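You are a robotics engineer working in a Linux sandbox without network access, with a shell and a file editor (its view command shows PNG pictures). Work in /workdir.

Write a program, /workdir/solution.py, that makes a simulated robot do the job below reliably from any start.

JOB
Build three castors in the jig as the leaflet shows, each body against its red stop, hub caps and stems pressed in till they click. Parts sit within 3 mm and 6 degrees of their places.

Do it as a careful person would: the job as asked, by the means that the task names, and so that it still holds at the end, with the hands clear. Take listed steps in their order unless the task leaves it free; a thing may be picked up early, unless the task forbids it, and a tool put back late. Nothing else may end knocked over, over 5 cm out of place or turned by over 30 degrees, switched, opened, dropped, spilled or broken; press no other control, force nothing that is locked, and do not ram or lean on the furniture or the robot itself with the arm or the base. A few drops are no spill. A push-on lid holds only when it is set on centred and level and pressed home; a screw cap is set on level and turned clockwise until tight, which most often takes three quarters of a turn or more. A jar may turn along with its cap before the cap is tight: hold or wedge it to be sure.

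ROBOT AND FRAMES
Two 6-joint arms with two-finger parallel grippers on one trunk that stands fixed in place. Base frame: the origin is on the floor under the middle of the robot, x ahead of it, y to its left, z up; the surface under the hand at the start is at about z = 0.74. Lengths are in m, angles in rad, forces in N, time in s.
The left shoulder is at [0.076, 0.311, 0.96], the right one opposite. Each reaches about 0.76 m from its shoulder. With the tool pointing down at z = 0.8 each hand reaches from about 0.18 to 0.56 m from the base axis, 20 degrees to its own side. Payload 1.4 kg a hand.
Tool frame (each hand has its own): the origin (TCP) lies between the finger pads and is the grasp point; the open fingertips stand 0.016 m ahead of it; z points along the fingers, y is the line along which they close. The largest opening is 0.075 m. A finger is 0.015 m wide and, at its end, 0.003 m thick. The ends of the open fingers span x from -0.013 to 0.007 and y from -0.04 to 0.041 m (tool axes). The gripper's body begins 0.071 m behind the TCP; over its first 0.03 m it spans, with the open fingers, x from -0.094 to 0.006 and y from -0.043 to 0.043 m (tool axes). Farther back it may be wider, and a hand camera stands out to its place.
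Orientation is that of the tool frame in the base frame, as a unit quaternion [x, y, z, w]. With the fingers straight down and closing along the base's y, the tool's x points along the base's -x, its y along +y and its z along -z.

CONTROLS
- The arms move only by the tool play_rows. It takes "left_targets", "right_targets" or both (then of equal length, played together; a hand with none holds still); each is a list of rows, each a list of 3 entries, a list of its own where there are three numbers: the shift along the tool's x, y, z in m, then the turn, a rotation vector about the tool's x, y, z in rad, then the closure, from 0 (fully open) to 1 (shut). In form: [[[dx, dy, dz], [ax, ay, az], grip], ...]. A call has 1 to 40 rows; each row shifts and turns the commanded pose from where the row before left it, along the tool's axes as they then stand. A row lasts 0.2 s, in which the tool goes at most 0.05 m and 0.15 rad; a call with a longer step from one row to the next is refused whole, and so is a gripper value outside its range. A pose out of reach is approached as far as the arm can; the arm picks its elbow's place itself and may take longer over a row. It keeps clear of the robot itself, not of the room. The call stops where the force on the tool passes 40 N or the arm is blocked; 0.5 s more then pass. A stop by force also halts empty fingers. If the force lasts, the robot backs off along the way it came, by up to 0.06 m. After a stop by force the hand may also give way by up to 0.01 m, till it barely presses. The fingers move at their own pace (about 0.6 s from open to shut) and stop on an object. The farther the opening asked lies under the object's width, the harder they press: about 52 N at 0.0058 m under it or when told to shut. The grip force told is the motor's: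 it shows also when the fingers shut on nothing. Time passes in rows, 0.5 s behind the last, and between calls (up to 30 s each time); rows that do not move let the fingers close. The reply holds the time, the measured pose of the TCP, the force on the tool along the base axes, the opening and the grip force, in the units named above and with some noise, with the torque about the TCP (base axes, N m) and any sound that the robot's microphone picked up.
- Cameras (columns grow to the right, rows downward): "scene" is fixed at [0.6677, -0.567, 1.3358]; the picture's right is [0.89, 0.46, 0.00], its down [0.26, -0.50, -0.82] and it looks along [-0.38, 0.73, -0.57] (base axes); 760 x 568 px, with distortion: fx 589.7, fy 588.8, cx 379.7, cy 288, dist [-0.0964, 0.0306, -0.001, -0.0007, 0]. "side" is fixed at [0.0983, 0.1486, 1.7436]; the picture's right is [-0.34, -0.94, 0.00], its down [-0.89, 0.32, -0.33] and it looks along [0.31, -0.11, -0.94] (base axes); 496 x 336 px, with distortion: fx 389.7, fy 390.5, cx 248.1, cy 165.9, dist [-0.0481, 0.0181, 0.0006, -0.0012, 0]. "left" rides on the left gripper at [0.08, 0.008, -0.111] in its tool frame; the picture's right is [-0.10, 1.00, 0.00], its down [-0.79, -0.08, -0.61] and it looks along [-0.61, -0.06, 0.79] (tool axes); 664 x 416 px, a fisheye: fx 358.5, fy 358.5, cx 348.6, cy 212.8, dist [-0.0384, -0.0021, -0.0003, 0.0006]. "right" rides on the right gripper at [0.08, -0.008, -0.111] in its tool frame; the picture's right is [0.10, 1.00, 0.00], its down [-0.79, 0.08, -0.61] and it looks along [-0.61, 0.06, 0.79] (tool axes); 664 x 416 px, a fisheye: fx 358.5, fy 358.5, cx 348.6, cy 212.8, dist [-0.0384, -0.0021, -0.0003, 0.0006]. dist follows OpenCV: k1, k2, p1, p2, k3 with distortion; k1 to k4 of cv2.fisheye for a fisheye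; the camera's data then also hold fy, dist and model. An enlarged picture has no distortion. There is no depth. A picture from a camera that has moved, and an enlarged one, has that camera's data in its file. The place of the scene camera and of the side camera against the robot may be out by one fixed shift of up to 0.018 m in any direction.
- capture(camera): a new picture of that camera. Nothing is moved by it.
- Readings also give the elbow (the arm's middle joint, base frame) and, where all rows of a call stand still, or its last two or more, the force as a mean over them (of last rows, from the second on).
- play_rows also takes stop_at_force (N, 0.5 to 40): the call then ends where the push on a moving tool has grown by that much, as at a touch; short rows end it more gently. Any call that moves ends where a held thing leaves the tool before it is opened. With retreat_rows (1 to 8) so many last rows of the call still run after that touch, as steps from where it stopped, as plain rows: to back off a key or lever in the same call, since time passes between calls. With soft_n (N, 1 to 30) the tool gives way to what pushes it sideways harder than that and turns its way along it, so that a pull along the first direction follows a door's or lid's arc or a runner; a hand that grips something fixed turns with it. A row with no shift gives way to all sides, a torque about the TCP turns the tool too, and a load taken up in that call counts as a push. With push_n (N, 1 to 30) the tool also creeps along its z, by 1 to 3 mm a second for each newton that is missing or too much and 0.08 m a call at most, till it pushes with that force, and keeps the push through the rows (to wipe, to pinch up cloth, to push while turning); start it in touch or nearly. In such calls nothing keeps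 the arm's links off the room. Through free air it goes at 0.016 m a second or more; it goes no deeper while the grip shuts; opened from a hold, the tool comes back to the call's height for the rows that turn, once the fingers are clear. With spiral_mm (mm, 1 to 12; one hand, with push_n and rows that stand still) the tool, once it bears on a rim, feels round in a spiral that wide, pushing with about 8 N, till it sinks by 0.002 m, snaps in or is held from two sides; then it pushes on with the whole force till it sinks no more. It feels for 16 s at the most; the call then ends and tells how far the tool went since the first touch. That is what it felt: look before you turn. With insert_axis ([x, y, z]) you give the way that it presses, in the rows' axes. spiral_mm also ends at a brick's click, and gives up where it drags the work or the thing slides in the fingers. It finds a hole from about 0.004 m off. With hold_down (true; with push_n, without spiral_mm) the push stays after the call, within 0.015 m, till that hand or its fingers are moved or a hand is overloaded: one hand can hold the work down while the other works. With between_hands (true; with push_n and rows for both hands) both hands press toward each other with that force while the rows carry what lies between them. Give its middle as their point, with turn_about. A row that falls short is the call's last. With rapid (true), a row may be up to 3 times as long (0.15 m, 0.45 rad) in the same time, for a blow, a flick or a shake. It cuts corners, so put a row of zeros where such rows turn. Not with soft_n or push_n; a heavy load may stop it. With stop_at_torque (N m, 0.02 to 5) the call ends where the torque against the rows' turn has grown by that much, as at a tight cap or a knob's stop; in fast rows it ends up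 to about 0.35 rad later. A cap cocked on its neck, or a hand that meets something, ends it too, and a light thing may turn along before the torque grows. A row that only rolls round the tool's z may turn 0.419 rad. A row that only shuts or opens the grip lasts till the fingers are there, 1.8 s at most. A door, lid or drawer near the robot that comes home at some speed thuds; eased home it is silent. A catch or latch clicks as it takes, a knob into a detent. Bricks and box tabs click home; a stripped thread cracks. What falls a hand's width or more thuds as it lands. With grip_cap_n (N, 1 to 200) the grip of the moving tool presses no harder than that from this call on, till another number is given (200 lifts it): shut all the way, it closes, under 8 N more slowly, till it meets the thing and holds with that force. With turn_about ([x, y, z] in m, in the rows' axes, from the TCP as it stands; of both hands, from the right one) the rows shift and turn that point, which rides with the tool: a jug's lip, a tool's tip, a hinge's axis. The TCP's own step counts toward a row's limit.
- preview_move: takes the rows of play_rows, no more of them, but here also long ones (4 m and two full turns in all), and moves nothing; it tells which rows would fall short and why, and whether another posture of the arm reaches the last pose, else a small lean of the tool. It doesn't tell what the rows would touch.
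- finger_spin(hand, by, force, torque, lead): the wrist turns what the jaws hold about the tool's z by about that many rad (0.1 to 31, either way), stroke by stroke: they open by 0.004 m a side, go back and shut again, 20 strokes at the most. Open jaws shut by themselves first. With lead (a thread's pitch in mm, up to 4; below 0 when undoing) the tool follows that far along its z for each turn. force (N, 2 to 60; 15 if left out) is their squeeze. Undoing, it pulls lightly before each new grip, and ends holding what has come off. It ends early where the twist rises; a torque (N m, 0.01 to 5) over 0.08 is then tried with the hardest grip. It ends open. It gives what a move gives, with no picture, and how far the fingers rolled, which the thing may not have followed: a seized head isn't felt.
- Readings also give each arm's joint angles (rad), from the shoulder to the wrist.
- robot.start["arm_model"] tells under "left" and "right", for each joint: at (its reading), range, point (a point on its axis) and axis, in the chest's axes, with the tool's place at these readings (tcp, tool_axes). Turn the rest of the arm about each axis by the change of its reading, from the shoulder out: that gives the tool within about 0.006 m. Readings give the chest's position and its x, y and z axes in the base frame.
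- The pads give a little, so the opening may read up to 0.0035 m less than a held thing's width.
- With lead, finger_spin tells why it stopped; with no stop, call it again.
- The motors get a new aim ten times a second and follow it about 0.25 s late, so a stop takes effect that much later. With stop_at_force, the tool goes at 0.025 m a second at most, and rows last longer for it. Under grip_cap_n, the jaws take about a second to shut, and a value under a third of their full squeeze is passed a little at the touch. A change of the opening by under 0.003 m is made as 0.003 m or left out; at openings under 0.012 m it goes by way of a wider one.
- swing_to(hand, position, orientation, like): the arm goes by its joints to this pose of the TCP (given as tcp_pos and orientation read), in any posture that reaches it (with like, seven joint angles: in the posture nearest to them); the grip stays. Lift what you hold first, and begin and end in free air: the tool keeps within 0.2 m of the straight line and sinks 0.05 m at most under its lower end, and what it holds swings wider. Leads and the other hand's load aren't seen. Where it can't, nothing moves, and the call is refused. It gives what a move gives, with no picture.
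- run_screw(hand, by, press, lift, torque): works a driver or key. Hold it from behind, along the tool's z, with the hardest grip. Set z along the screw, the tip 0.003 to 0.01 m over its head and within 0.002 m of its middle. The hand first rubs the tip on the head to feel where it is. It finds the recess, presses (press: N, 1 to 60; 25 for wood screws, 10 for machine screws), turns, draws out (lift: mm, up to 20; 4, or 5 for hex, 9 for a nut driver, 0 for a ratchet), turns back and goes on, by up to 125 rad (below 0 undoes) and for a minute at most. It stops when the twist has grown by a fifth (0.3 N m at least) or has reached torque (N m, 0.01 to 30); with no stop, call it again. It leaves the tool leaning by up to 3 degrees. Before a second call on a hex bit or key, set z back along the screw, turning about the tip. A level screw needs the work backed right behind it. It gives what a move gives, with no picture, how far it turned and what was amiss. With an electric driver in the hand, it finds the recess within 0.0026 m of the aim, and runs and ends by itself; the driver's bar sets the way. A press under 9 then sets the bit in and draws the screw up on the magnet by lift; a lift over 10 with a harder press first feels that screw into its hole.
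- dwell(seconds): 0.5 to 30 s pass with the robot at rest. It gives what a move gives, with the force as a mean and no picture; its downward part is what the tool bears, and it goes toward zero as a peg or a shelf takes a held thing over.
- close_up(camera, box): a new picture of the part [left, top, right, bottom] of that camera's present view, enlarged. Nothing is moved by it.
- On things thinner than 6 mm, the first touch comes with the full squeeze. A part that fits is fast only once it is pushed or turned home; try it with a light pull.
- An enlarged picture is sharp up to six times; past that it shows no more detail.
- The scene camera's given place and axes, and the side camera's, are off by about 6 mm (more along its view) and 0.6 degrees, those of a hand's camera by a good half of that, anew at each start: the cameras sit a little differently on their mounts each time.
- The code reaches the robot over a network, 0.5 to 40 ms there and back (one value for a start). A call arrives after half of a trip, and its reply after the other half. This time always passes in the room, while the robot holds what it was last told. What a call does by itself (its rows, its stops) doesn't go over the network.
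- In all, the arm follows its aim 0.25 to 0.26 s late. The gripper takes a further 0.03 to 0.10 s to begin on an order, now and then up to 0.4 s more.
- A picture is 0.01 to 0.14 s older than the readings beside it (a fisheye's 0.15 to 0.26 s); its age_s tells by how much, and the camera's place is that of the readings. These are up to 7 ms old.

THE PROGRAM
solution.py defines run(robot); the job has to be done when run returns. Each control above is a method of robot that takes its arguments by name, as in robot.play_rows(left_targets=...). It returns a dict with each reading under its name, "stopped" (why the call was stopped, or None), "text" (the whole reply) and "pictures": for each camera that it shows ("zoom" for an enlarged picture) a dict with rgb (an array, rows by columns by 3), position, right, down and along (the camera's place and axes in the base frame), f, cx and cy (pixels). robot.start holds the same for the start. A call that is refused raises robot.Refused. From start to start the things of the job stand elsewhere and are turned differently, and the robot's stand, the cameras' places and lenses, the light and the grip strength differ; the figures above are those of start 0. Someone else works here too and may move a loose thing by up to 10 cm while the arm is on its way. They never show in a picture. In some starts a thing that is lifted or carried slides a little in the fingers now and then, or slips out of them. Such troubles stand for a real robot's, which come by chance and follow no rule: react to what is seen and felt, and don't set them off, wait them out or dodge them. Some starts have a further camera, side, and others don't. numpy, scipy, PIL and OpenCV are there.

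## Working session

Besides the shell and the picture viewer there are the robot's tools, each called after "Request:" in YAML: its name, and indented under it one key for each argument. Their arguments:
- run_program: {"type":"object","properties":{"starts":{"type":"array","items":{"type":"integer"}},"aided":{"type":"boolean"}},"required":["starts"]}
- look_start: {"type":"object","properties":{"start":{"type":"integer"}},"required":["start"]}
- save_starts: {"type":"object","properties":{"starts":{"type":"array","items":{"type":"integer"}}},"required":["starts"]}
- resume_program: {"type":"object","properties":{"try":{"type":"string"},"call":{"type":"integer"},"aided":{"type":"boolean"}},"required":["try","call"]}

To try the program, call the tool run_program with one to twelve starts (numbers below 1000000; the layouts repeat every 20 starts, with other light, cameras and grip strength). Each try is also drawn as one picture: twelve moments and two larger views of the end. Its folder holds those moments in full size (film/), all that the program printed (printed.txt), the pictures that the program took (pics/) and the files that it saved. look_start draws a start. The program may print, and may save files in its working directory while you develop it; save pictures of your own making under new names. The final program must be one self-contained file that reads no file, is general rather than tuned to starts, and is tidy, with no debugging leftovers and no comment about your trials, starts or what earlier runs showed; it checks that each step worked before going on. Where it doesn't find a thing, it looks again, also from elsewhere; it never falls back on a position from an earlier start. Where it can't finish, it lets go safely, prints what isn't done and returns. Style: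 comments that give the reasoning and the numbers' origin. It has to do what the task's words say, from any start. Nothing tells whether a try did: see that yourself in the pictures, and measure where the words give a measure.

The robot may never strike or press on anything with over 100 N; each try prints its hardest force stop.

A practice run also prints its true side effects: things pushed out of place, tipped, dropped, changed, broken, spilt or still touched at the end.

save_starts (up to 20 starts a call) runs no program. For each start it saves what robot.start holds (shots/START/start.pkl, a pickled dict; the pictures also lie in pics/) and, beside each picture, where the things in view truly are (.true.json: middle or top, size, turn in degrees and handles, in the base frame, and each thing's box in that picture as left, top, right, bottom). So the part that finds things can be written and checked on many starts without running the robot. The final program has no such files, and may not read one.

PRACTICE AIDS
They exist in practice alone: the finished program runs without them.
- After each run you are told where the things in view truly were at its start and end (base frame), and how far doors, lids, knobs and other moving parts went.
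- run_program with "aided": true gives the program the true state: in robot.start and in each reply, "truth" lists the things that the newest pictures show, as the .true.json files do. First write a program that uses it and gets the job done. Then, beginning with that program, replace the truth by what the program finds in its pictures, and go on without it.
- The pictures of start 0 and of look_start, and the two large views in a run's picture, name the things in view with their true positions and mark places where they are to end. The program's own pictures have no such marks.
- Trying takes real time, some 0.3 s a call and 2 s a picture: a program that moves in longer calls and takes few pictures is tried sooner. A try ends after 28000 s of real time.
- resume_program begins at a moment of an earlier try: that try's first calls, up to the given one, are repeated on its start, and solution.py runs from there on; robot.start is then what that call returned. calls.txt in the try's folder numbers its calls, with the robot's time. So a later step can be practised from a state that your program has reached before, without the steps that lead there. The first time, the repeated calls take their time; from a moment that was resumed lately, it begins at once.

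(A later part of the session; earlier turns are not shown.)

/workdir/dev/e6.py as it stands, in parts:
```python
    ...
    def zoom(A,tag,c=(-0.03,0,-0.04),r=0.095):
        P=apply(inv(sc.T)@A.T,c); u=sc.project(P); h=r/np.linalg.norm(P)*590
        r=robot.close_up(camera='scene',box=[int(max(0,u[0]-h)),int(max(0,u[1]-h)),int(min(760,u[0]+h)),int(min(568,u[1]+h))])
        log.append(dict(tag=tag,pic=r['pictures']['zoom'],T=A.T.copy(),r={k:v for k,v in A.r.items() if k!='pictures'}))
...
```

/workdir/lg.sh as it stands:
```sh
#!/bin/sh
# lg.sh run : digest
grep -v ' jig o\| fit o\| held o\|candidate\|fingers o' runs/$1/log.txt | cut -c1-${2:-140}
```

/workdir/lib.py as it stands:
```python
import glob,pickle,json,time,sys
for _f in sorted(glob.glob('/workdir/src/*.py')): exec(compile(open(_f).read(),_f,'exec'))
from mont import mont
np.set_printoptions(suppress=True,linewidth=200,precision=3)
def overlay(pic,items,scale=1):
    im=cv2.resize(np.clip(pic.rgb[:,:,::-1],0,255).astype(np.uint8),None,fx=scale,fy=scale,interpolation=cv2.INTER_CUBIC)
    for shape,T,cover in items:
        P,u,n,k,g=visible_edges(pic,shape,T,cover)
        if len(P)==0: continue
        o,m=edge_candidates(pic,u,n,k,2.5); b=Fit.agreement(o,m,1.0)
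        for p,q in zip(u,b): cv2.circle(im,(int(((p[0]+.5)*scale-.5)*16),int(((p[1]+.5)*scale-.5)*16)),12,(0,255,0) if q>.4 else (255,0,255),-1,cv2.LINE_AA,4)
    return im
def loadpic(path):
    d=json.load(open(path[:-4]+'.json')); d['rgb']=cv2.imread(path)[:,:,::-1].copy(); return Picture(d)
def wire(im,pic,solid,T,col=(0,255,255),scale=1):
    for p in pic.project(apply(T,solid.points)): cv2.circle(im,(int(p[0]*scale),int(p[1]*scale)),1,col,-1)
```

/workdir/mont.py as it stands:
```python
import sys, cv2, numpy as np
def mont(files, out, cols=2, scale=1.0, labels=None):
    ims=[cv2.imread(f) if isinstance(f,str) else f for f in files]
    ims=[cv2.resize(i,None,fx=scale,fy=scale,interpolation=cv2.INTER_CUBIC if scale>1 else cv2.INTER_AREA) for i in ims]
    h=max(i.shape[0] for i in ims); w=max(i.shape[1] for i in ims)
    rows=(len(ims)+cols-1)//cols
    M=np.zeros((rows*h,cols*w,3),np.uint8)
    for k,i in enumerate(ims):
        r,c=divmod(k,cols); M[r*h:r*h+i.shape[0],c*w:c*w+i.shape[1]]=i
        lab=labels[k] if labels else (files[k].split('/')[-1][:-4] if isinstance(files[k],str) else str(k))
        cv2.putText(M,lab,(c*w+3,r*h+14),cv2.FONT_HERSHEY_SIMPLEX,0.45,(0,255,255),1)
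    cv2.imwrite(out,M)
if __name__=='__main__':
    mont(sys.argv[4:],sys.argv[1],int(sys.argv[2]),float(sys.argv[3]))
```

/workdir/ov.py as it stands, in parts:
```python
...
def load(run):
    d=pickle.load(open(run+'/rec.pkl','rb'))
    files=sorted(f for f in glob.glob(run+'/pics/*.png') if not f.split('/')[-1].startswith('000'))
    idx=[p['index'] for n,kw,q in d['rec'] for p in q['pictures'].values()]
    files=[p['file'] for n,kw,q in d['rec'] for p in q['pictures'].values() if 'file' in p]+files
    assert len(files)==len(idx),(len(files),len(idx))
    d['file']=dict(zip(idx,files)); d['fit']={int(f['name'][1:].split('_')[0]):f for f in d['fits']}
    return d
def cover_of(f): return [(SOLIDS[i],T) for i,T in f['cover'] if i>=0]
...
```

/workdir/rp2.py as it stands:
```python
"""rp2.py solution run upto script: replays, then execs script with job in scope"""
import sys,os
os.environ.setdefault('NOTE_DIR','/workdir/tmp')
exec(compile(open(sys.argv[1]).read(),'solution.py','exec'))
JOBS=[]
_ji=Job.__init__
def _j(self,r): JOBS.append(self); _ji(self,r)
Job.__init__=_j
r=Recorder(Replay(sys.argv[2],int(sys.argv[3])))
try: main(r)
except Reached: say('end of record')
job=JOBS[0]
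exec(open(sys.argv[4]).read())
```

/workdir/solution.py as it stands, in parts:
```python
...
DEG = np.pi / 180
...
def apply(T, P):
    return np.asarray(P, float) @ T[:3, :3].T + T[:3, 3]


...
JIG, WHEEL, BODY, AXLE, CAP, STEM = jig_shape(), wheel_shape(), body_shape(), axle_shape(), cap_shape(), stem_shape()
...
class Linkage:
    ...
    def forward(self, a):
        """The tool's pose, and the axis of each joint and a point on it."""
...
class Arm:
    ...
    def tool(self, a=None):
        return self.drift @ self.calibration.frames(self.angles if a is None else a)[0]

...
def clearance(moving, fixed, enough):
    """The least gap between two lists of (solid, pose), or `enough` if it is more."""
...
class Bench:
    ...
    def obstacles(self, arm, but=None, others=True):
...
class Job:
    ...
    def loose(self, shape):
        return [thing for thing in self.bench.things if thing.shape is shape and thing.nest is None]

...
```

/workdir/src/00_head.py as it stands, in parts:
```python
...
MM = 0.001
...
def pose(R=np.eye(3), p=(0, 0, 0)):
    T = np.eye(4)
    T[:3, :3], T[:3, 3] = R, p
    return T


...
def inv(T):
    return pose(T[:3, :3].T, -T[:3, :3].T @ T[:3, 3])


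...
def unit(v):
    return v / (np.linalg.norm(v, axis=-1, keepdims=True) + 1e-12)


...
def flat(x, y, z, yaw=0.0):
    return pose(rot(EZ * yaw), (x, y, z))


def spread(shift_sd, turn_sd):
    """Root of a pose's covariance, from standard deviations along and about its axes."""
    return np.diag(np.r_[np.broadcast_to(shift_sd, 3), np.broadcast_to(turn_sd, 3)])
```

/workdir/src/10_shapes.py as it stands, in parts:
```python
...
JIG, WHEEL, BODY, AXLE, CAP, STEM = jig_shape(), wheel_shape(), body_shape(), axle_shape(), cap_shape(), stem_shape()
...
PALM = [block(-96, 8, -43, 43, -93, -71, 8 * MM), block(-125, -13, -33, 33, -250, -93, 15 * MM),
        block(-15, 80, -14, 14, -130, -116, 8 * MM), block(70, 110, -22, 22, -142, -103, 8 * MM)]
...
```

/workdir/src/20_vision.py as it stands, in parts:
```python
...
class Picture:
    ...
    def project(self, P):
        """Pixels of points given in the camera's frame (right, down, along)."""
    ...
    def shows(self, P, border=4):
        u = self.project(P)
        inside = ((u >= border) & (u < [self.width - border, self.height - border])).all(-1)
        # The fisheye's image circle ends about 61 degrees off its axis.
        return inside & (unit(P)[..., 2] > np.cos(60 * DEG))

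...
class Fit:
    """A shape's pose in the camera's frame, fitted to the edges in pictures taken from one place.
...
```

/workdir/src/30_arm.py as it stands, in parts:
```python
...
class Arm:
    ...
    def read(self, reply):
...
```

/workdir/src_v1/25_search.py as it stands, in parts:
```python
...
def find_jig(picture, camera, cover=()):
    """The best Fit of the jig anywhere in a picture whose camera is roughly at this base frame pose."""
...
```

Request:
run_program:
  starts: [29,22,34,36]

```text
start 29: the program ran to its end; ended at 1037 s after 681 calls; force stops 0; side effects: none; picture: runs/029_start29/film.png
truly, at the start (base frame, m): castor axle middle [0.287, -0.12, 0.78], turned -79.0 degrees; castor wheel middle [0.314, 0.45, 0.757], turned -90.0 degrees; castor wheel middle [0.296, 0.341, 0.757], turned 24.0 degrees; castor body middle [0.324, -0.027, 0.758], turned -90.0 degrees; castor axle middle [0.535, -0.122, 0.78], turned -147.0 degrees; castor wheel middle [0.394, 0.45, 0.757], turned -90.0 degrees; castor wheel middle [0.394, 0.37, 0.757], turned -90.0 degrees; castor body middle [0.414, -0.027, 0.758], turned -90.0 degrees; castor axle middle [0.59, -0.056, 0.78], turned -65.0 degrees; castor wheel middle [0.474, 0.45, 0.757], turned -90.0 degrees; castor wheel middle [0.474, 0.37, 0.757], turned -90.0 degrees; castor body middle [0.504, -0.027, 0.758], turned -90.0 degrees; hub cap middle [0.564, 0.225, 0.755], turned -90.0 degrees; castor stem middle [0.556, 0.441, 0.766], turned -90.0 degrees; hub cap middle [0.564, 0.165, 0.755], turned -90.0 degrees; castor stem middle [0.556, 0.386, 0.766], turned -90.0 degrees
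truly, at the end (base frame, m): castor axle middle [0.434, 0.091, 0.79], turned -41.0 degrees; castor wheel middle [0.435, 0.271, 0.77], turned -162.0 degrees; castor wheel middle [0.435, 0.271, 0.805], turned -13.0 degrees; castor body middle [0.425, 0.264, 0.788], turned -92.0 degrees; castor axle middle [0.435, 0.181, 0.79], turned -133.0 degrees; castor wheel middle [0.435, 0.181, 0.77], turned -174.0 degrees; castor wheel middle [0.434, 0.091, 0.77], turned -162.0 degrees; castor body middle [0.425, 0.084, 0.788], turned -91.0 degrees; castor axle middle [0.435, 0.271, 0.79], turned -29.0 degrees; castor wheel middle [0.435, 0.18, 0.805], turned -128.0 degrees; castor wheel middle [0.435, 0.091, 0.805], turned -126.0 degrees; castor body middle [0.425, 0.174, 0.788], turned -91.0 degrees; hub cap middle [0.434, 0.091, 0.821], turned -101.0 degrees; castor stem middle [0.391, 0.159, 0.788], turned -91.0 degrees; hub cap middle [0.435, 0.181, 0.821], turned -87.0 degrees; castor stem middle [0.391, 0.249, 0.788], turned -92.0 degrees

start 22: the program ran to its end; ended at 1274 s after 747 calls; force stops 0; side effects: none; picture: runs/029_start22/film.png
truly, at the start (base frame, m): castor axle middle [0.299, -0.09, 0.78], turned -139.0 degrees; castor wheel middle [0.279, 0.486, 0.757], turned -90.0 degrees; castor wheel middle [0.269, 0.346, 0.757], turned 102.0 degrees; castor body middle [0.289, 0.009, 0.758], turned -90.0 degrees; castor axle middle [0.566, -0.013, 0.78], turned 178.0 degrees; castor wheel middle [0.578, 0.517, 0.757], turned 125.0 degrees; castor wheel middle [0.359, 0.406, 0.757], turned -90.0 degrees; castor body middle [0.379, 0.009, 0.758], turned -90.0 degrees; castor axle middle [0.473, -0.149, 0.747], turned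 1.0 degrees; castor wheel middle [0.412, 0.511, 0.757], turned 96.0 degrees; castor wheel middle [0.439, 0.406, 0.757], turned -90.0 degrees; castor body middle [0.469, 0.009, 0.758], turned -90.0 degrees; hub cap middle [0.529, 0.261, 0.755], turned -90.0 degrees; castor stem middle [0.521, 0.476, 0.766], turned -90.0 degrees; hub cap middle [0.529, 0.201, 0.755], turned -90.0 degrees; castor stem middle [0.521, 0.421, 0.766], turned -90.0 degrees
truly, at the end (base frame, m): castor axle middle [0.4, 0.126, 0.79], turned -103.0 degrees; castor wheel middle [0.4, 0.306, 0.77], turned 161.0 degrees; castor wheel middle [0.4, 0.306, 0.805], turned 39.0 degrees; castor body middle [0.389, 0.299, 0.788], turned -92.0 degrees; castor axle middle [0.4, 0.216, 0.79], turned -158.0 degrees; castor wheel middle [0.4, 0.216, 0.805], turned 88.0 degrees; castor wheel middle [0.399, 0.216, 0.77], turned -161.0 degrees; castor body middle [0.39, 0.12, 0.788], turned -92.0 degrees; castor wheel middle [0.4, 0.126, 0.805], turned 35.0 degrees; castor wheel middle [0.4, 0.126, 0.77], turned -162.0 degrees; castor body middle [0.39, 0.209, 0.788], turned -92.0 degrees; hub cap middle [0.4, 0.126, 0.821], turned -114.0 degrees; castor stem middle [0.356, 0.285, 0.788], turned -92.0 degrees; hub cap middle [0.4, 0.216, 0.821], turned -90.0 degrees; castor stem middle [0.356, 0.194, 0.788], turned -92.0 degrees; hub cap middle [0.4, 0.306, 0.821], turned -77.0 degrees

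start 34: the program ran to its end; ended at 986 s after 590 calls; force stops 0; side effects: none; picture: runs/029_start34/film.png
truly, at the start (base frame, m): castor axle middle [0.708, 0.016, 0.78], turned 8.0 degrees; castor wheel middle [0.362, 0.496, 0.757], turned 10.0 degrees; castor wheel middle [0.211, 0.184, 0.757], turned -45.0 degrees; castor body middle [0.498, -0.09, 0.758], turned -45.0 degrees; castor axle middle [0.362, -0.033, 0.78], turned 124.0 degrees; castor wheel middle [0.211, 0.297, 0.757], turned -45.0 degrees; castor wheel middle [0.267, 0.241, 0.757], turned -45.0 degrees; castor body middle [0.562, -0.026, 0.758], turned -45.0 degrees; castor axle middle [0.513, -0.181, 0.78], turned -17.0 degrees; castor wheel middle [0.267, 0.354, 0.757], turned -45.0 degrees; castor wheel middle [0.324, 0.297, 0.757], turned -45.0 degrees; castor body middle [0.626, 0.038, 0.758], turned -45.0 degrees; hub cap middle [0.49, 0.258, 0.755], turned -45.0 degrees; castor stem middle [0.332, 0.405, 0.766], turned -45.0 degrees; hub cap middle [0.532, 0.216, 0.755], turned -45.0 degrees; castor stem middle [0.371, 0.366, 0.766], turned -45.0 degrees
truly, at the end (base frame, m): castor axle middle [0.366, 0.199, 0.79], turned 19.0 degrees; castor wheel middle [0.493, 0.071, 0.77], turned -45.0 degrees; castor wheel middle [0.43, 0.135, 0.805], turned 36.0 degrees; castor body middle [0.49, 0.059, 0.788], turned -49.0 degrees; castor axle middle [0.493, 0.071, 0.79], turned 147.0 degrees; castor wheel middle [0.211, 0.297, 0.757], turned -45.0 degrees; castor wheel middle [0.366, 0.199, 0.77], turned -8.0 degrees; castor body middle [0.428, 0.123, 0.788], turned -46.0 degrees; castor axle middle [0.43, 0.135, 0.79], turned 17.0 degrees; castor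 wheel middle [0.493, 0.071, 0.805], turned -156.0 degrees; castor wheel middle [0.429, 0.135, 0.77], turned -58.0 degrees; castor body middle [0.364, 0.187, 0.788], turned -45.0 degrees; hub cap middle [0.493, 0.071, 0.821], turned -69.0 degrees; castor stem middle [0.415, 0.089, 0.788], turned -46.0 degrees; hub cap middle [0.43, 0.135, 0.821], turned -57.0 degrees; castor stem middle [0.476, 0.026, 0.788], turned -49.0 degrees
Not done: castor 3 lacks its wheel and all after it: no wheel can be brought to the nest
Not done: the body of castor 1 is not against its stop

start 36: the program ran to its end; ended at 1027 s after 616 calls; force stops 0; side effects: none; picture: runs/029_start36/film.png
truly, at the start (base frame, m): castor axle middle [0.298, -0.139, 0.747], turned 3.0 degrees; castor wheel middle [0.279, 0.486, 0.757], turned -90.0 degrees; castor wheel middle [0.279, 0.406, 0.757], turned -90.0 degrees; castor body middle [0.289, 0.009, 0.758], turned -90.0 degrees; castor axle middle [0.523, -0.091, 0.78], turned -66.0 degrees; castor wheel middle [0.359, 0.486, 0.757], turned -90.0 degrees; castor wheel middle [0.359, 0.406, 0.757], turned -90.0 degrees; castor body middle [0.379, 0.009, 0.758], turned -90.0 degrees; castor axle middle [0.472, -0.086, 0.78], turned -151.0 degrees; castor wheel middle [0.439, 0.486, 0.757], turned -90.0 degrees; castor wheel middle [0.439, 0.406, 0.757], turned -90.0 degrees; castor body middle [0.469, 0.009, 0.758], turned -90.0 degrees; hub cap middle [0.529, 0.261, 0.755], turned -90.0 degrees; castor stem middle [0.521, 0.476, 0.766], turned -90.0 degrees; hub cap middle [0.529, 0.201, 0.755], turned -90.0 degrees; castor stem middle [0.521, 0.421, 0.766], turned -90.0 degrees
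truly, at the end (base frame, m): castor axle middle [0.285, 0.161, 0.756], turned 9.0 degrees; castor wheel middle [0.279, 0.486, 0.757], turned -90.0 degrees; castor wheel middle [0.279, 0.406, 0.757], turned -90.0 degrees; castor body middle [0.29, 0.009, 0.758], turned -90.0 degrees; castor axle middle [0.4, 0.216, 0.79], turned -43.0 degrees; castor wheel middle [0.399, 0.126, 0.77], turned 174.0 degrees; castor wheel middle [0.399, 0.216, 0.77], turned -161.0 degrees; castor body middle [0.389, 0.12, 0.788], turned -91.0 degrees; castor axle middle [0.399, 0.126, 0.79], turned -118.0 degrees; castor wheel middle [0.4, 0.216, 0.805], turned -128.0 degrees; castor wheel middle [0.4, 0.126, 0.805], turned -127.0 degrees; castor body middle [0.39, 0.209, 0.788], turned -92.0 degrees; hub cap middle [0.399, 0.126, 0.821], turned -114.0 degrees; castor stem middle [0.519, 0.475, 0.766], turned -90.0 degrees; hub cap middle [0.4, 0.216, 0.821], turned -89.0 degrees; castor stem middle [0.356, 0.194, 0.788], turned -92.0 degrees
Not done: castor 3 lacks its axle and all after it: the fingers do not get round the axle
```

```bash
cd /workdir; ls runs | tail -5; for s in 29 22 34 36; do echo "== $s"; grep 'TROUBLE\|STOPPED\|TEXT\|cpu\|slid?\|detour\|off stop\|landed' runs/029_start$s/log.txt | grep -v 'heard: snap' | cut -c1-170 | uniq | head -45; done
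```

```text
028_start22
029_start22
029_start29
029_start34
029_start36
== 29
  4 landed [ 0.88 -4.34 12.77 -2.45 -3.69  3.55]
 46 landed [ -0.21  13.36   3.06 -11.53  -2.87  -0.08]
 56 landed [ -0.02  -5.13 -13.05  15.31   1.77  -0.23]
 83 landed [ -1.14 -12.24   7.22  -9.69   0.95  -0.2 ]
114 landed [ -1.66  -3.38 -12.37   7.98   1.77  -0.19]
118 landed [  1.35  -2.52   4.78 -12.71  -0.35  -5.16]
184    slid? o275_wheel n 263 share 0.54 moved [ 0.1   0.06 -0.06] [ 0.05 -0.09 -0.  ] 0.54 0.54 [ 1.01  0.49  0.71 -2.99 -3.52 -0.03]
210    slid? o314_wheel n 258 share 0.56 moved [-0.19  0.    0.29] [ 0.08  0.01 -0.  ] 0.56 0.56 [-0.31 -0.04  1.94  1.29 -6.32 -0.01]
258 landed [  1.73   2.65   5.85 -13.12  -1.49  -1.3 ]
285 landed [-2.09  5.79 -7.24 15.16  0.33 -0.16]
370    slid? o479_wheel n 256 share 0.56 moved [-0.28 -0.1   0.33] [0.02 0.1  0.  ] 0.56 0.56 [-0.76 -0.31  1.49  3.07 -2.37  0.09]
383 landed [ -0.37  10.2  -13.16   9.83  -1.78  -1.47]
427    slid? o531_cap n 96 share 0.57 moved [-0.13  0.06  0.23] [-0.2  -0.52  0.  ] 0.57 0.56 [  0.38   0.07   0.7   -3.78 -12.96   0.07]
489 landed [  0.01 -10.08  11.23 -15.61  -0.12  -0.13]
674 off stop True -0.40 -0.67
677 off stop True -0.15 -1.67
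680 off stop True 0.43 -2.30
681 cpu 63.06
== 22
  4 landed [ 1.91 -7.21 20.45 -6.85 -3.21 -5.24]
 11 landed [-1.04 -2.14 14.64 -6.73 -1.54  4.97]
 19 landed [ -0.81   7.06 -12.59   5.37  -3.35   1.03]
 38 landed [ 3.01 -5.61 16.06 -8.7  -1.62 -2.56]
 85 landed [ -1.14   7.71 -14.02   9.55  -0.48  -0.17]
101 landed [ -1.34  -1.46   3.85 -15.64  -1.02  -0.05]
114 detour 7.84 right [  80.43 -331.3     2.2 ] [-115.    -23.58    0.  ] -90.00 False
128 landed [ -2.16  17.2  -34.    20.02  -2.25   3.42]
140 landed [ -0.63  21.14   2.35 -13.91  -2.23  -3.92]
142 landed [  0.36  20.42   2.91 -12.66  -1.43  -2.14]
144 landed [ -1.65  15.55   5.79 -12.56  -1.27  -1.85]
146 landed [ 0.48 14.2   4.76 -7.02 -2.35 -1.86]
150 landed [ 1.87 12.44 -2.95  9.69 -7.53 -1.94]
156 landed [  0.56 -40.11 -12.73  25.25  -6.16   3.66]
160 landed [  1.06   0.43   2.88 -18.58 -11.06   5.16]
166 landed [ 1.54 -5.48 -6.16 14.46 -3.54 -2.07]
183 TROUBLE Trouble('the axle would not line up')
184 landed [ 2.79  5.81 -5.63 14.54 -7.06 -8.45]
343 STOPPED stopped in row 7 (left hand): the held thing left the tool; the commanded pose is now the measured one
343 TEXT stopped in row 7 (left hand): the held thing left the tool; the commanded pose is now the measured one
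343 TROUBLE Stopped('stopped in row 7 (left hand): the held thing left the tool; the commanded pose is now the measured one')
349 detour 1.83 right [-105.3  -203.54    0.21] [  -6.28 -203.4     0.  ] -30.00 True
350 landed [ 0.69  0.17 17.82 -4.9  -2.1  -0.11]
540 landed [ -1.63   6.4  -14.46   9.46   0.54   5.11]
738 landed [-4.48  4.24 13.24 -0.81  1.81  3.9 ]
740 off stop True 0.11 -1.67
743 off stop True 0.26 -2.28
746 off stop False 2.76 -8.07
747 cpu 120.99
== 34
  7 landed [ -0.82  -5.49  19.89 -10.04   1.83   1.11]
 96 landed [  1.55   0.14 -17.99  12.43  -1.16  -1.41]
 99 landed [-1.12 -0.67 14.85  1.54  2.97 -1.07]
104 landed [-2.26  5.44 -6.38 12.03 -0.2   0.05]
110 landed [  0.96  -9.47  -1.32 -12.13   0.3    0.15]
111 landed [ -0.78  -6.56   5.69 -12.57   1.12  -1.11]
114 landed [  0.39  -1.53   6.42 -17.37  -2.59   0.09]
147    slid? o227_wheel n 258 share 0.55 moved [0.04 0.04 0.05] [-0.04 -0.01  0.  ] 0.55 0.50 [ 0.09  0.17  0.51 -5.58  0.87  0.02]
222 landed [ 3.58 -4.94 17.4  -2.87 -0.88 -0.36]
255 landed [ 2.06  7.12 -9.15 12.98 -1.79  0.86]
258 TROUBLE Lost('a body is not where it was')
259 landed [ 1.26 12.83  8.32 -3.31 -3.56 -3.95]
308    slid? o398_wheel n 246 share 0.55 moved [-0.13  0.    0.11] [0.01 0.02 0.  ] 0.55 0.49 [-0.49 -0.12 -0.01 -1.44  0.07  0.09]
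326 TROUBLE Lost('a wheel is not where it was')
338 TROUBLE Lost('a wheel is not where it was')
363 TROUBLE Trouble('no wheel can be brought to the nest')
465 landed [ 1.71 -3.27 15.07 -6.61  2.69 -0.01]
482 landed [  0.3  -11.1   30.46 -21.61   2.35   2.36]
495 landed [ -1.41 -11.96  26.74 -13.08   0.84  -0.64]
554 off stop True 1.57 -3.42
555 landed [-1.06  7.58 -4.87 13.2  -2.12 -1.97]
570 off stop True 1.57 -3.01
571 landed [ 1.51 -6.49 15.46 -5.01 -3.01  0.27]
583 landed [ -2.44 -11.98  15.33 -13.56  -0.23   1.29]
586 off stop True 1.37 -4.06
589 off stop True -0.43 -0.93
590 cpu 125.60
== 36
 11 landed [  2.68  -8.63  18.35 -11.59   1.81   1.94]
 47 landed [  2.83  -0.78  14.84 -13.44  -2.19  -1.95]
 60 landed [  1.53  10.37 -20.34   5.14  -2.36  -0.28]
 70 landed [  1.36  -0.96   4.42 -12.44  -1.38   3.77]
 74    slid? o226_axle n 164 share 0.78 moved [-2.87 -1.09  1.97] [ 1.02 -1.54 -0.07] 0.48 0.78 [  0.48   0.66 -15.77  -0.03   1.59  -0.4 ]
114 detour 7.16 left [ -98.8  -323.39    0.91] [-115.    -23.58    0.  ] -90.00 False
126 landed [  0.62 -16.09   9.28  -1.31   0.     1.6 ]
131    slid? o279_axle n 131 share 0.57 moved [-0.1   0.03 -0.08] [-0.   -0.02  0.  ] 0.57 0.57 [-0.04  0.09  0.81  1.75 -3.26  0.04]
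139 landed [  0.41  23.     2.37 -30.31  -2.33  -3.19]
143 TROUBLE Trouble('the fingers do not get round the axle')
147 landed [ -1.21  17.28   8.57 -44.72  -1.12  -2.04]
151 TROUBLE Trouble('the fingers do not get round the axle')
155 landed [  4.52  24.91  -2.85 -27.14  -0.17   1.91]
157 landed [ -1.38  19.65   3.51 -31.35  -0.01   0.15]
161 TROUBLE Trouble('the fingers do not get round the axle')
165 landed [  2.95  29.08  -2.72 -24.33   0.28   0.65]
168 TROUBLE Trouble('the fingers do not get round the axle')
169 landed [  0.96 -12.24  -0.77   9.2   -0.92  -0.54]
172 landed [  1.75  18.22   9.81 -47.06  -0.57  -3.63]
176 TROUBLE Trouble('the fingers do not get round the axle')
180 landed [  0.29  20.46   8.41 -42.23  -1.95  -4.2 ]
184 TROUBLE Trouble('the fingers do not get round the axle')
188 landed [ -0.52  19.82   5.31 -43.57   0.54  -1.1 ]
192 TROUBLE Trouble('the fingers do not get round the axle')
196 landed [  0.56  21.51   7.62 -42.26  -1.05  -2.1 ]
200 TROUBLE Trouble('the fingers do not get round the axle')
204 landed [  3.44  26.58  -3.97 -24.78   0.37  -4.36]
207 TROUBLE Trouble('the fingers do not get round the axle')
208 landed [ 0.77 -7.24 -0.97 14.17  1.62  3.35]
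211 landed [  2.27  20.93   1.69 -41.66  -1.01  -0.29]
215 TROUBLE Trouble('the fingers do not get round the axle')
219 landed [ -0.72  19.44   6.75 -42.12  -1.67  -2.61]
223 TROUBLE Trouble('the fingers do not get round the axle')
227 landed [  2.1   26.72  -3.47 -22.    -1.6   -2.96]
230 TROUBLE Trouble('the fingers do not get round the axle')
311 landed [  0.39  13.01 -12.64  10.06   2.46   0.61]
313 landed [ -2.48   7.99 -11.04  15.05  -0.26   0.04]
352 STOPPED stopped in row 8 (left hand): the held thing left the tool; the commanded pose is now the measured one
352 TEXT stopped in row 8 (left hand): the held thing left the tool; the commanded pose is now the measured one
352 TROUBLE Stopped('stopped in row 8 (left hand): the held thing left the tool; the commanded pose is now the measured one')
411 landed [  0.09   3.83 -10.23  13.31   0.47  -0.12]
420    slid? o629_cap n 103 share 0.58 moved [-0.31  0.06  0.26] [-0.07  0.08  0.  ] 0.58 0.56 [-0.04  0.04  0.54 -3.84  3.62  0.03]
457 landed [  1.62  -9.31   8.13 -14.57   1.2    1.34]
533 TROUBLE Lost('a stem is not where it was')
548 STOPPED stopped in row 5 (left hand): the held thing left the tool; the commanded pose is now the measured one
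```

View /workdir/runs/029_start29/film.png

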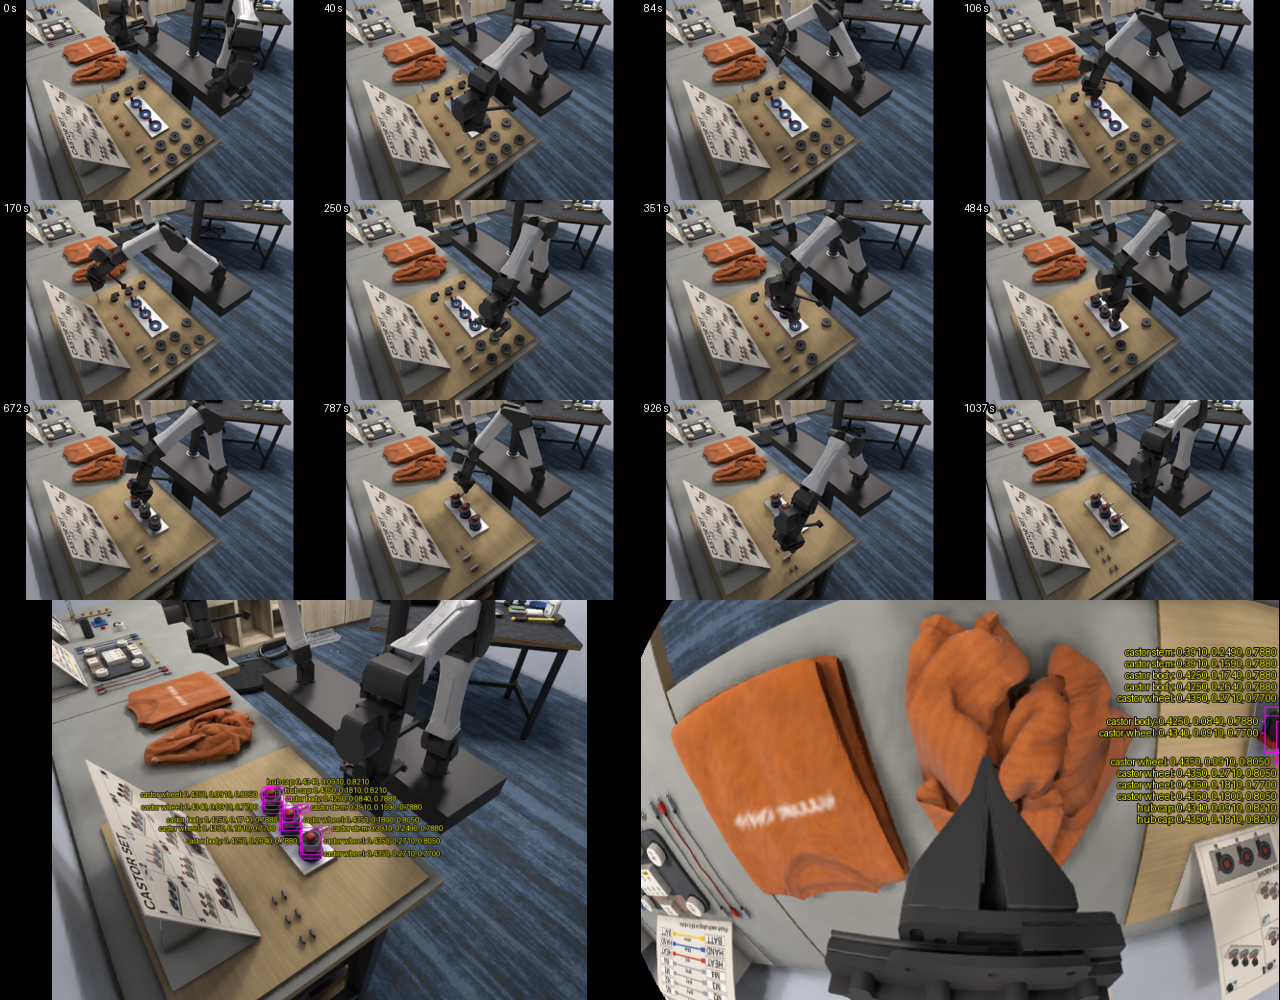

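```bash
cd /workdir && ./lg.sh 029_start36 130 | awk '$1>=112 && $1<=162' ; echo; ./lg.sh 029_start22 130 | awk '$1>=113 && $1<=200'
```

```text
114 sitting axle 0.78 [ 0.51 -0.53 -0.4 ] 0.20 -0.00
114 DONE axle 1 212.30
114 ways axle 2 
114 detour 7.16 left [ -98.8  -323.39    0.91] [-115.    -23.58    0.  ] -90.00 False
119 pick miss [-0.23  2.39 -2.64] [0.12 0.49 0.13]
121 pick miss [0.64 0.87 1.39] [0.2  0.58 0.1 ]
123 pick miss [ 0.08  0.59 -1.34] [0.28 0.65 0.09]
125 shut 6.70 37.70
126 landed [  0.62 -16.09   9.28  -1.31   0.     1.6 ]
131    slid? o279_axle n 131 share 0.57 moved [-0.1   0.03 -0.08] [-0.   -0.02  0.  ] 0.57 0.57 [-0.04  0.09  0.81  1.75 -3.26  0.
132 set down 0.27 [ 0.57 -0.81 -7.43]
135 ways axle 2 l4.0
139 landed [  0.41  23.     2.37 -30.31  -2.33  -3.19]
140 pick miss [ -0.04  -0.13 -10.07] [ 0.42 -0.12  0.27]
143 TROUBLE Trouble('the fingers do not get round the axle')
143 ways axle 2 l6.0
147 landed [ -1.21  17.28   8.57 -44.72  -1.12  -2.04]
148 pick miss [  1.78  -1.28 -11.5 ] [-0.21 -0.57 -0.27]
151 TROUBLE Trouble('the fingers do not get round the axle')
151 ways axle 2 l8.0
155 landed [  4.52  24.91  -2.85 -27.14  -0.17   1.91]
156 pick miss [ 0.99 -0.01 -8.69] [ 0.22 -0.26 -0.07]
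157 landed [ -1.38  19.65   3.51 -31.35  -0.01   0.15]
158 pick miss [  0.85  -1.52 -11.05] [-0.2  -0.52 -0.32]
161 TROUBLE Trouble('the fingers do not get round the axle')
161 ways axle 2 l10.0

114 sitting axle 0.82 [ 0.74  0.24 -0.3 ] 0.13 -0.00
114 DONE axle 1 201.40
114 ways axle 2 
114 detour 7.84 right [  80.43 -331.3     2.2 ] [-115.    -23.58    0.  ] -90.00 False
120 pick miss [ 0.32 -4.   -0.53] [0.03 0.53 0.3 ]
122 pick miss [ 1.14 -7.01 -0.04] [ 0.04  0.76 -0.09]
124 pick miss [ 0.08 -0.73  0.26] [-0.09 -0.22 -0.91]
126 shut 6.90 39.20
128 landed [ -2.16  17.2  -34.    20.02  -2.25   3.42]
132 set down 1.13 [-0.02  0.48 -3.15]
135 ways axle 2 l4.4
140 landed [ -0.63  21.14   2.35 -13.91  -2.23  -3.92]
141 pick miss [-1.5   1.97 -7.91] [0.66 0.77 0.45]
142 landed [  0.36  20.42   2.91 -12.66  -1.43  -2.14]
143 pick miss [-1.48  1.91 -6.72] [1.01 1.2  0.75]
144 landed [ -1.65  15.55   5.79 -12.56  -1.27  -1.85]
145 pick miss [-1.79  2.11 -6.02] [1.33 1.58 0.91]
146 landed [ 0.48 14.2   4.76 -7.02 -2.35 -1.86]
147 pick miss [-2.16  2.34 -4.67] [1.84 2.08 1.27]
149 pick miss [-2.69  2.78 -3.69] [2.44 2.4  1.61]
150 landed [ 1.87 12.44 -2.95  9.69 -7.53 -1.94]
151 pick miss [-2.58  2.46 -2.25] [3.39 3.08 1.93]
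153 shut 6.50 39.40
156 landed [  0.56 -40.11 -12.73  25.25  -6.16   3.66]
160 landed [  1.06   0.43   2.88 -18.58 -11.06   5.16]
161 line up ahead 0.37 miss [0.83 0.52 0.  ] askew 0.81
163 line up ahead 0.99 miss [1.56 0.28 0.  ] askew 0.81
165 line up ahead 1.99 miss [ 2.02 -0.21  0.  ] askew 0.23
166 landed [ 1.54 -5.48 -6.16 14.46 -3.54 -2.07]
167 line up ahead 1.56 miss [ 0.96 -0.01  0.  ] askew 0.25
169 line up ahead 1.55 miss [1.84 0.66 0.  ] askew 0.54
171 line up ahead 1.02 miss [1.53 0.08 0.  ] askew 1.00
173 line up ahead 1.23 miss [2.56 1.41 0.  ] askew 1.55
175 line up ahead 2.76 miss [1.48 0.56 0.  ] askew 1.67
177 line up ahead 1.48 miss [1.61 0.58 0.  ] askew 1.78
179 line up ahead 1.68 miss [1.37 0.21 0.  ] askew 1.89
181 line up ahead 1.45 miss [1.9  0.08 0.  ] askew 2.07
183 line up ahead 1.93 miss [1.83 0.16 0.  ] askew 2.64
183 TROUBLE Trouble('the axle would not line up')
184 landed [ 2.79  5.81 -5.63 14.54 -7.06 -8.45]
187 set down 0.10 [ 0.5  -0.66 -0.78]
190 ways axle 2 l0.2
195 pick miss [ 0.87 -0.43 -0.27] [ 0.   -0.5  -0.13]
197 shut 7.00 46.00
```

```bash
cd /workdir && cat > tmp/q1.py <<'EOF'
arm=job.arms[0]; T=arm.tool(); print(T, arm.opening, arm.angles, np.arccos(-T[2,2])/DEG)
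hand=job.bench.hand(arm,T,arm.opening)
for i,(s,P) in enumerate(hand):
    c=apply(P,s.corners); k=c[:,2].argmin(); print(i,c[k]*1e3,clearance([(s,P)],job.bench.obstacles(arm,job.loose(AXLE)[0],False),0.05)*1e3)
for t in job.bench.things: print(t.shape.name,t.nest,(t.T[:3,3]*1e3).round(),end='; ')
Tf,ax,pts=arm.linkage.forward(arm.angles); print(apply(arm.calibration.chest,pts)*1e3)
EOF
cp solution.py tmp/sol029.py; time python3 rp2.py tmp/sol029.py runs/029_start36 139 tmp/q1.py; ls runs/029_start36/film; ls runs/029_start36/pics | awk -F_ '$1>=130 && $1<=150' | grep png | head -20; sed -n 137,142p runs/029_start36/calls.txt | cut -c1-200
```

```text
[[-0.    1.    0.   -0.11]
 [ 0.83  0.    0.55 -0.08]
 [ 0.55  0.   -0.83  0.03]
 [ 0.    0.    0.    1.  ]] 0.0317 [-0.93  0.87  1.68  1.08  0.38 -0.61] 33.65228507765774
0 [-132.49  -73.03   10.5 ] 10.501720573602599
1 [-138.01 -111.16   19.94] 19.9401057024972
2 [-149.03 -149.57   27.98] 14.930184007514367
3 [-98.79 -73.02  10.61] 10.605206155692201
4 [ -98.41 -111.15   20.06] 20.06170893842444
5 [ -97.03 -149.56   28.13] 12.843561125269018
6 [-157.68 -196.16   32.97] 10.504744115652366
7 [-147.68 -232.49   35.25] 13.110752554598148
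8 [-128.94 -153.67  115.41] 50.0
9 [-137.07  -75.71  151.66] 50.0
wheel None [-40. 191.   1.]; wheel None [ 40. 191.   1.]; wheel None [-121.  271.    2.]; wheel None [-122.  191.    2.]; wheel None [ 40. 271.   1.]; wheel None [-41. 271.   1.]; body None [  80. -199.   -1.]; body None [-100. -200.    1.]; body None [ -10. -200.   -1.]; cap None [131.  45.  -1.]; cap None [130. -15.  -1.]; cap None [131. -75.  -1.]; stem None [100. 261.  16.]; stem None [100. 206.  17.]; stem None [100. 151.  17.]; axle 1 [ 0. -1. 10.]; axle 0 [  1. -89.  10.]; axle None [-114.  -23.    9.]; [[-341.89   89.68  211.73]
 [-329.74   73.78  211.73]
 [-208.1   -88.12  381.08]
 [ -94.54 -234.1   209.56]
 [-115.45 -205.71  144.51]
 [-115.45 -205.71  144.51]]
00_0s.png
01_27s.png
02_68s.png
03_133s.png
04_172s.png
05_261s.png
06_321s.png
07_459s.png
08_567s.png
09_701s.png
10_967s.png
11_1027s.png
134_left.png
135_zoom.png
138_left.png
139_zoom.png
141_zoom.png
143_zoom.png
145_zoom.png
137 260.8 s capture
138 260.9 s close_up
139 263.7 s play_rows
140 263.7 s close_up
141 264.5 s swing_to
142 265.6 s play_rows
real	1m39.331s
user	1m37.848s
sys	0m0.451s
```

```bash
cd /workdir && cp solution.py tmp/sol029.py && cat > solution.py <<'EOF'
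def run(robot):
    r=robot.capture(camera='scene')
    import numpy as np
    p=r['pictures']['scene']; P=np.array([0.29,0.05,0.79])-p['position']; z=P@p['along']; u=p['cx']+p['f']*(P@p['right'])/z; v=p['cy']+p['f']*(P@p['down'])/z
    robot.close_up(camera='scene',box=[int(max(u-90,0)),int(max(v-90,0)),int(u+90),int(v+60)])
EOF
```

```text
(no output)
```

Request:
resume_program:
  try: "029_start36"
  call: 139

```text
start 36: the program ran to its end; ended at 264 s after 2 calls; force stops 0; side effects: twin body1 is still touched; picture: runs/030_start36/film.png
truly, at the start (base frame, m): castor axle middle [0.298, -0.139, 0.747], turned 3.0 degrees; castor wheel middle [0.279, 0.486, 0.757], turned -90.0 degrees; castor wheel middle [0.279, 0.406, 0.757], turned -90.0 degrees; castor body middle [0.289, 0.009, 0.758], turned -90.0 degrees; castor axle middle [0.523, -0.091, 0.78], turned -66.0 degrees; castor wheel middle [0.359, 0.486, 0.757], turned -90.0 degrees; castor wheel middle [0.359, 0.406, 0.757], turned -90.0 degrees; castor body middle [0.379, 0.009, 0.758], turned -90.0 degrees; castor axle middle [0.472, -0.086, 0.78], turned -151.0 degrees; castor wheel middle [0.439, 0.486, 0.757], turned -90.0 degrees; castor wheel middle [0.439, 0.406, 0.757], turned -90.0 degrees; castor body middle [0.469, 0.009, 0.758], turned -90.0 degrees; hub cap middle [0.529, 0.261, 0.755], turned -90.0 degrees; castor stem middle [0.521, 0.476, 0.766], turned -90.0 degrees; hub cap middle [0.529, 0.201, 0.755], turned -90.0 degrees; castor stem middle [0.521, 0.421, 0.766], turned -90.0 degrees
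truly, at the end (base frame, m): castor axle middle [0.285, 0.161, 0.756], turned 9.0 degrees; castor wheel middle [0.279, 0.486, 0.757], turned -90.0 degrees; castor wheel middle [0.279, 0.406, 0.757], turned -90.0 degrees; castor body middle [0.289, 0.009, 0.758], turned -90.0 degrees; castor axle middle [0.399, 0.215, 0.79], turned -45.0 degrees; castor wheel middle [0.359, 0.486, 0.757], turned -90.0 degrees; castor wheel middle [0.359, 0.406, 0.757], turned -90.0 degrees; castor body middle [0.379, 0.009, 0.758], turned -90.0 degrees; castor axle middle [0.399, 0.126, 0.79], turned -121.0 degrees; castor wheel middle [0.439, 0.486, 0.757], turned -90.0 degrees; castor wheel middle [0.439, 0.406, 0.757], turned -90.0 degrees; castor body middle [0.469, 0.009, 0.758], turned -90.0 degrees; hub cap middle [0.529, 0.261, 0.755], turned -90.0 degrees; castor stem middle [0.521, 0.476, 0.766], turned -90.0 degrees; hub cap middle [0.529, 0.201, 0.755], turned -90.0 degrees; castor stem middle [0.521, 0.421, 0.766], turned -90.0 degrees
```

```bash
cd /workdir && ls runs/030_start36/pics | tail; python3 -c "
import cv2,glob
f=sorted(glob.glob('runs/030_start36/pics/*zoom.png'))[-1]; im=cv2.imread(f); print(im.shape); cv2.imwrite('tmp/ov.png',cv2.resize(im,None,fx=1.4,fy=1.4))"
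```

```text
165_scene.json
165_scene.png
166_zoom.json
166_zoom.png
(568, 760, 3)
```

View /workdir/tmp/ov.png

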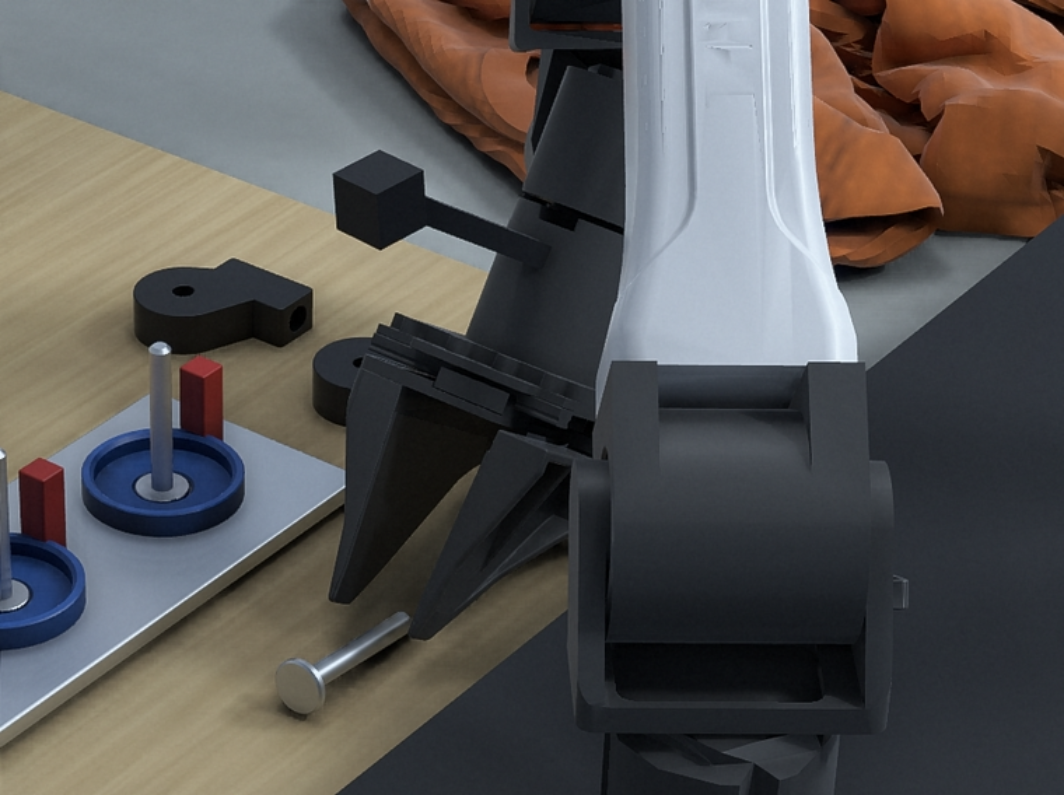

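```bash
cd /workdir && cat > tmp/q1.py <<'EOF'
import pickle
arm=job.arms[0]
pickle.dump((arm.tool(),arm.opening,[(t.shape.name,t.T) for t in job.bench.things]),open('tmp/state.pkl','wb'))
EOF
python3 - <<'EOF'
exec(open('/workdir/ov.py').read().split("if __name__")[0])
d=load('runs/029_start36')
f=[f for f in d['fits'] if f['what']=='fit' and 140 in f['pics']][0]
cam=f['camera']; hand=[(s,cam@T) for s,T in cover_of(f)[:7]]
T=hand[6][1]; print(T)
pic=loadpic('runs/030_start36/pics/165_scene.png'); z=loadpic('runs/030_start36/pics/166_zoom.png')
j=find_jig(pic,pic.read_pose); print(j.share,j.count)
Tz=inv(z.read_pose)@pic.read_pose@j.T
j2=Fit([z],JIG,Tz,spread(2*MM,1*DEG)); print(j2.share); Tz=j2.T
im=cv2.resize(np.clip(z.rgb[:,:,::-1]*1.8,0,255).astype(np.uint8),None,fx=1.6,fy=1.6)
for s,P in hand[:6]: wire(im,z,s,Tz@P,(0,255,255),1.6)
for s,c in zip(PALM,((0,0,255),(0,255,0),(255,0,255),(255,0,255))): wire(im,z,s,Tz@T,c,1.6)
for s in BODY.solids: wire(im,z,s,Tz@flat(-.1,-.2,0),(255,255,0),1.6)
cv2.imwrite('tmp/ov.png',im)
EOF
```

```text
[[-0.004  1.     0.01  -0.114]
 [ 0.83  -0.002  0.558 -0.077]
 [ 0.558  0.01  -0.83   0.027]
 [ 0.     0.     0.     1.   ]]
0.8866435504495026 270
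0.808523803791736
```

View /workdir/tmp/ov.png

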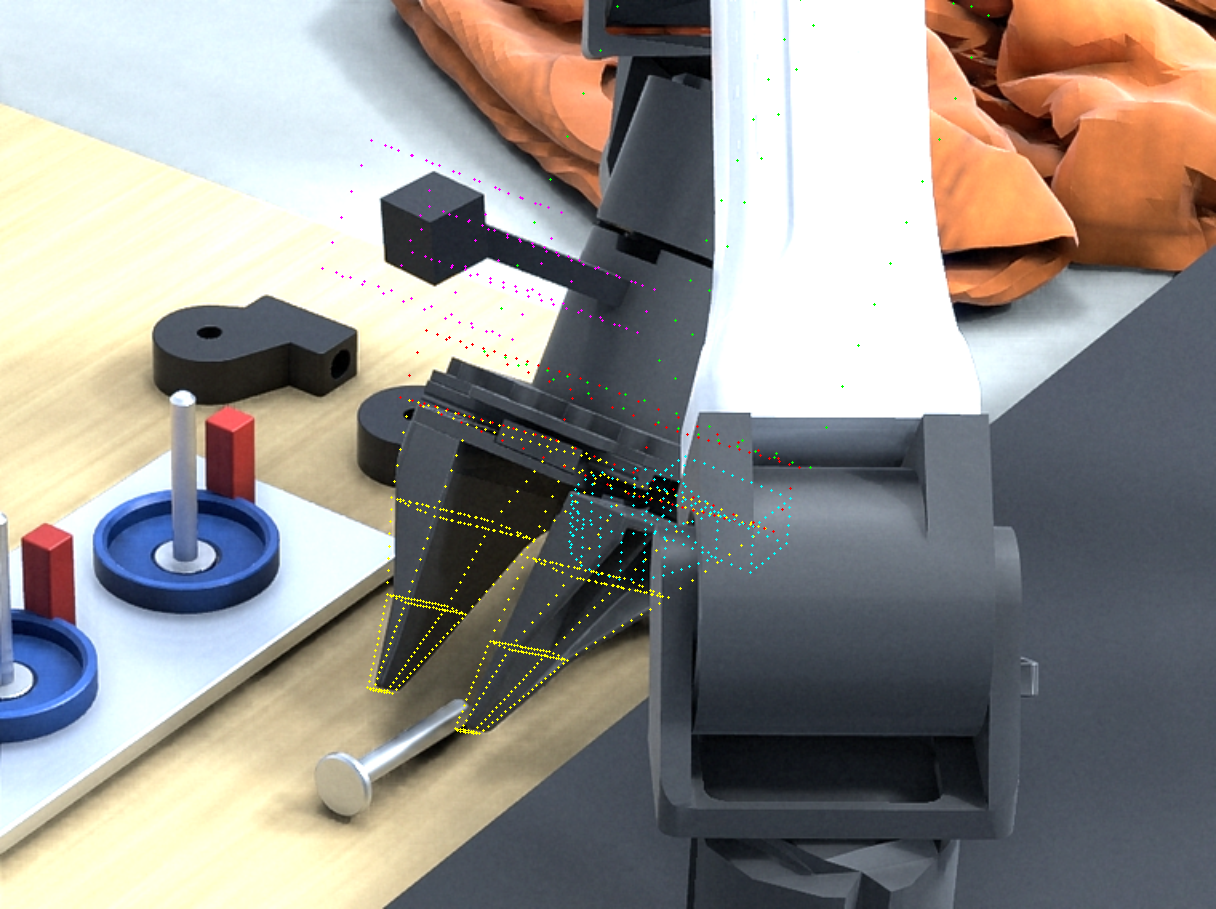

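```bash
cd /workdir && python3 - <<'EOF'
exec(open('/workdir/lib.py').read())
ims=[]
for s in range(20):
    st=pickle.load(open(f'shots/{s}/start.pkl','rb')); p=Picture(st['pictures']['scene'])
    for side in('left','right'):
        T=pose(Rotation.from_quat(st[side+'_orientation']).as_matrix(),st[side+'_tcp_pos']); C=inv(p.read_pose)@T
        c=apply(C,(-0.05,0,-0.05)); eye=unit(inv(C)[:3,3])
        if p.shows(c,40) and abs(eye[1])>0.6:
            u=p.project(c); h=int(p.f[0]*0.085/c[2]); 
            if min(u)<h: continue
            crop=p.rgb[int(u[1])-h:int(u[1])+h,int(u[0])-h:int(u[0])+h,::-1]
            ims.append((c[2],s,side,eye,cv2.resize(np.clip((crop/255)**0.55*255,0,255).astype(np.uint8),(420,420),interpolation=cv2.INTER_CUBIC)))
ims.sort(key=lambda x:x[0]); print([(round(a[0],2),a[1],a[2],a[3].round(1)) for a in ims[:6]])
mont([a[4] for a in ims[:6]],'tmp/ov.png',3,1,['%d %s'%a[1:3] for a in ims[:6]])
EOF
```

```text
[(np.float64(0.53), 13, 'left', array([-0.3,  0.7, -0.6])), (np.float64(0.6), 0, 'right', array([-0.6, -0.7, -0.5])), (np.float64(0.74), 7, 'left', array([ 0.4,  0.8, -0.5])), (np.float64(0.75), 18, 'left', array([ 0.3,  0.8, -0.5])), (np.float64(0.79), 8, 'left', array([-0.5, -0.6, -0.6])), (np.float64(0.81), 15, 'left', array([-0.4, -0.7, -0.6]))]
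```

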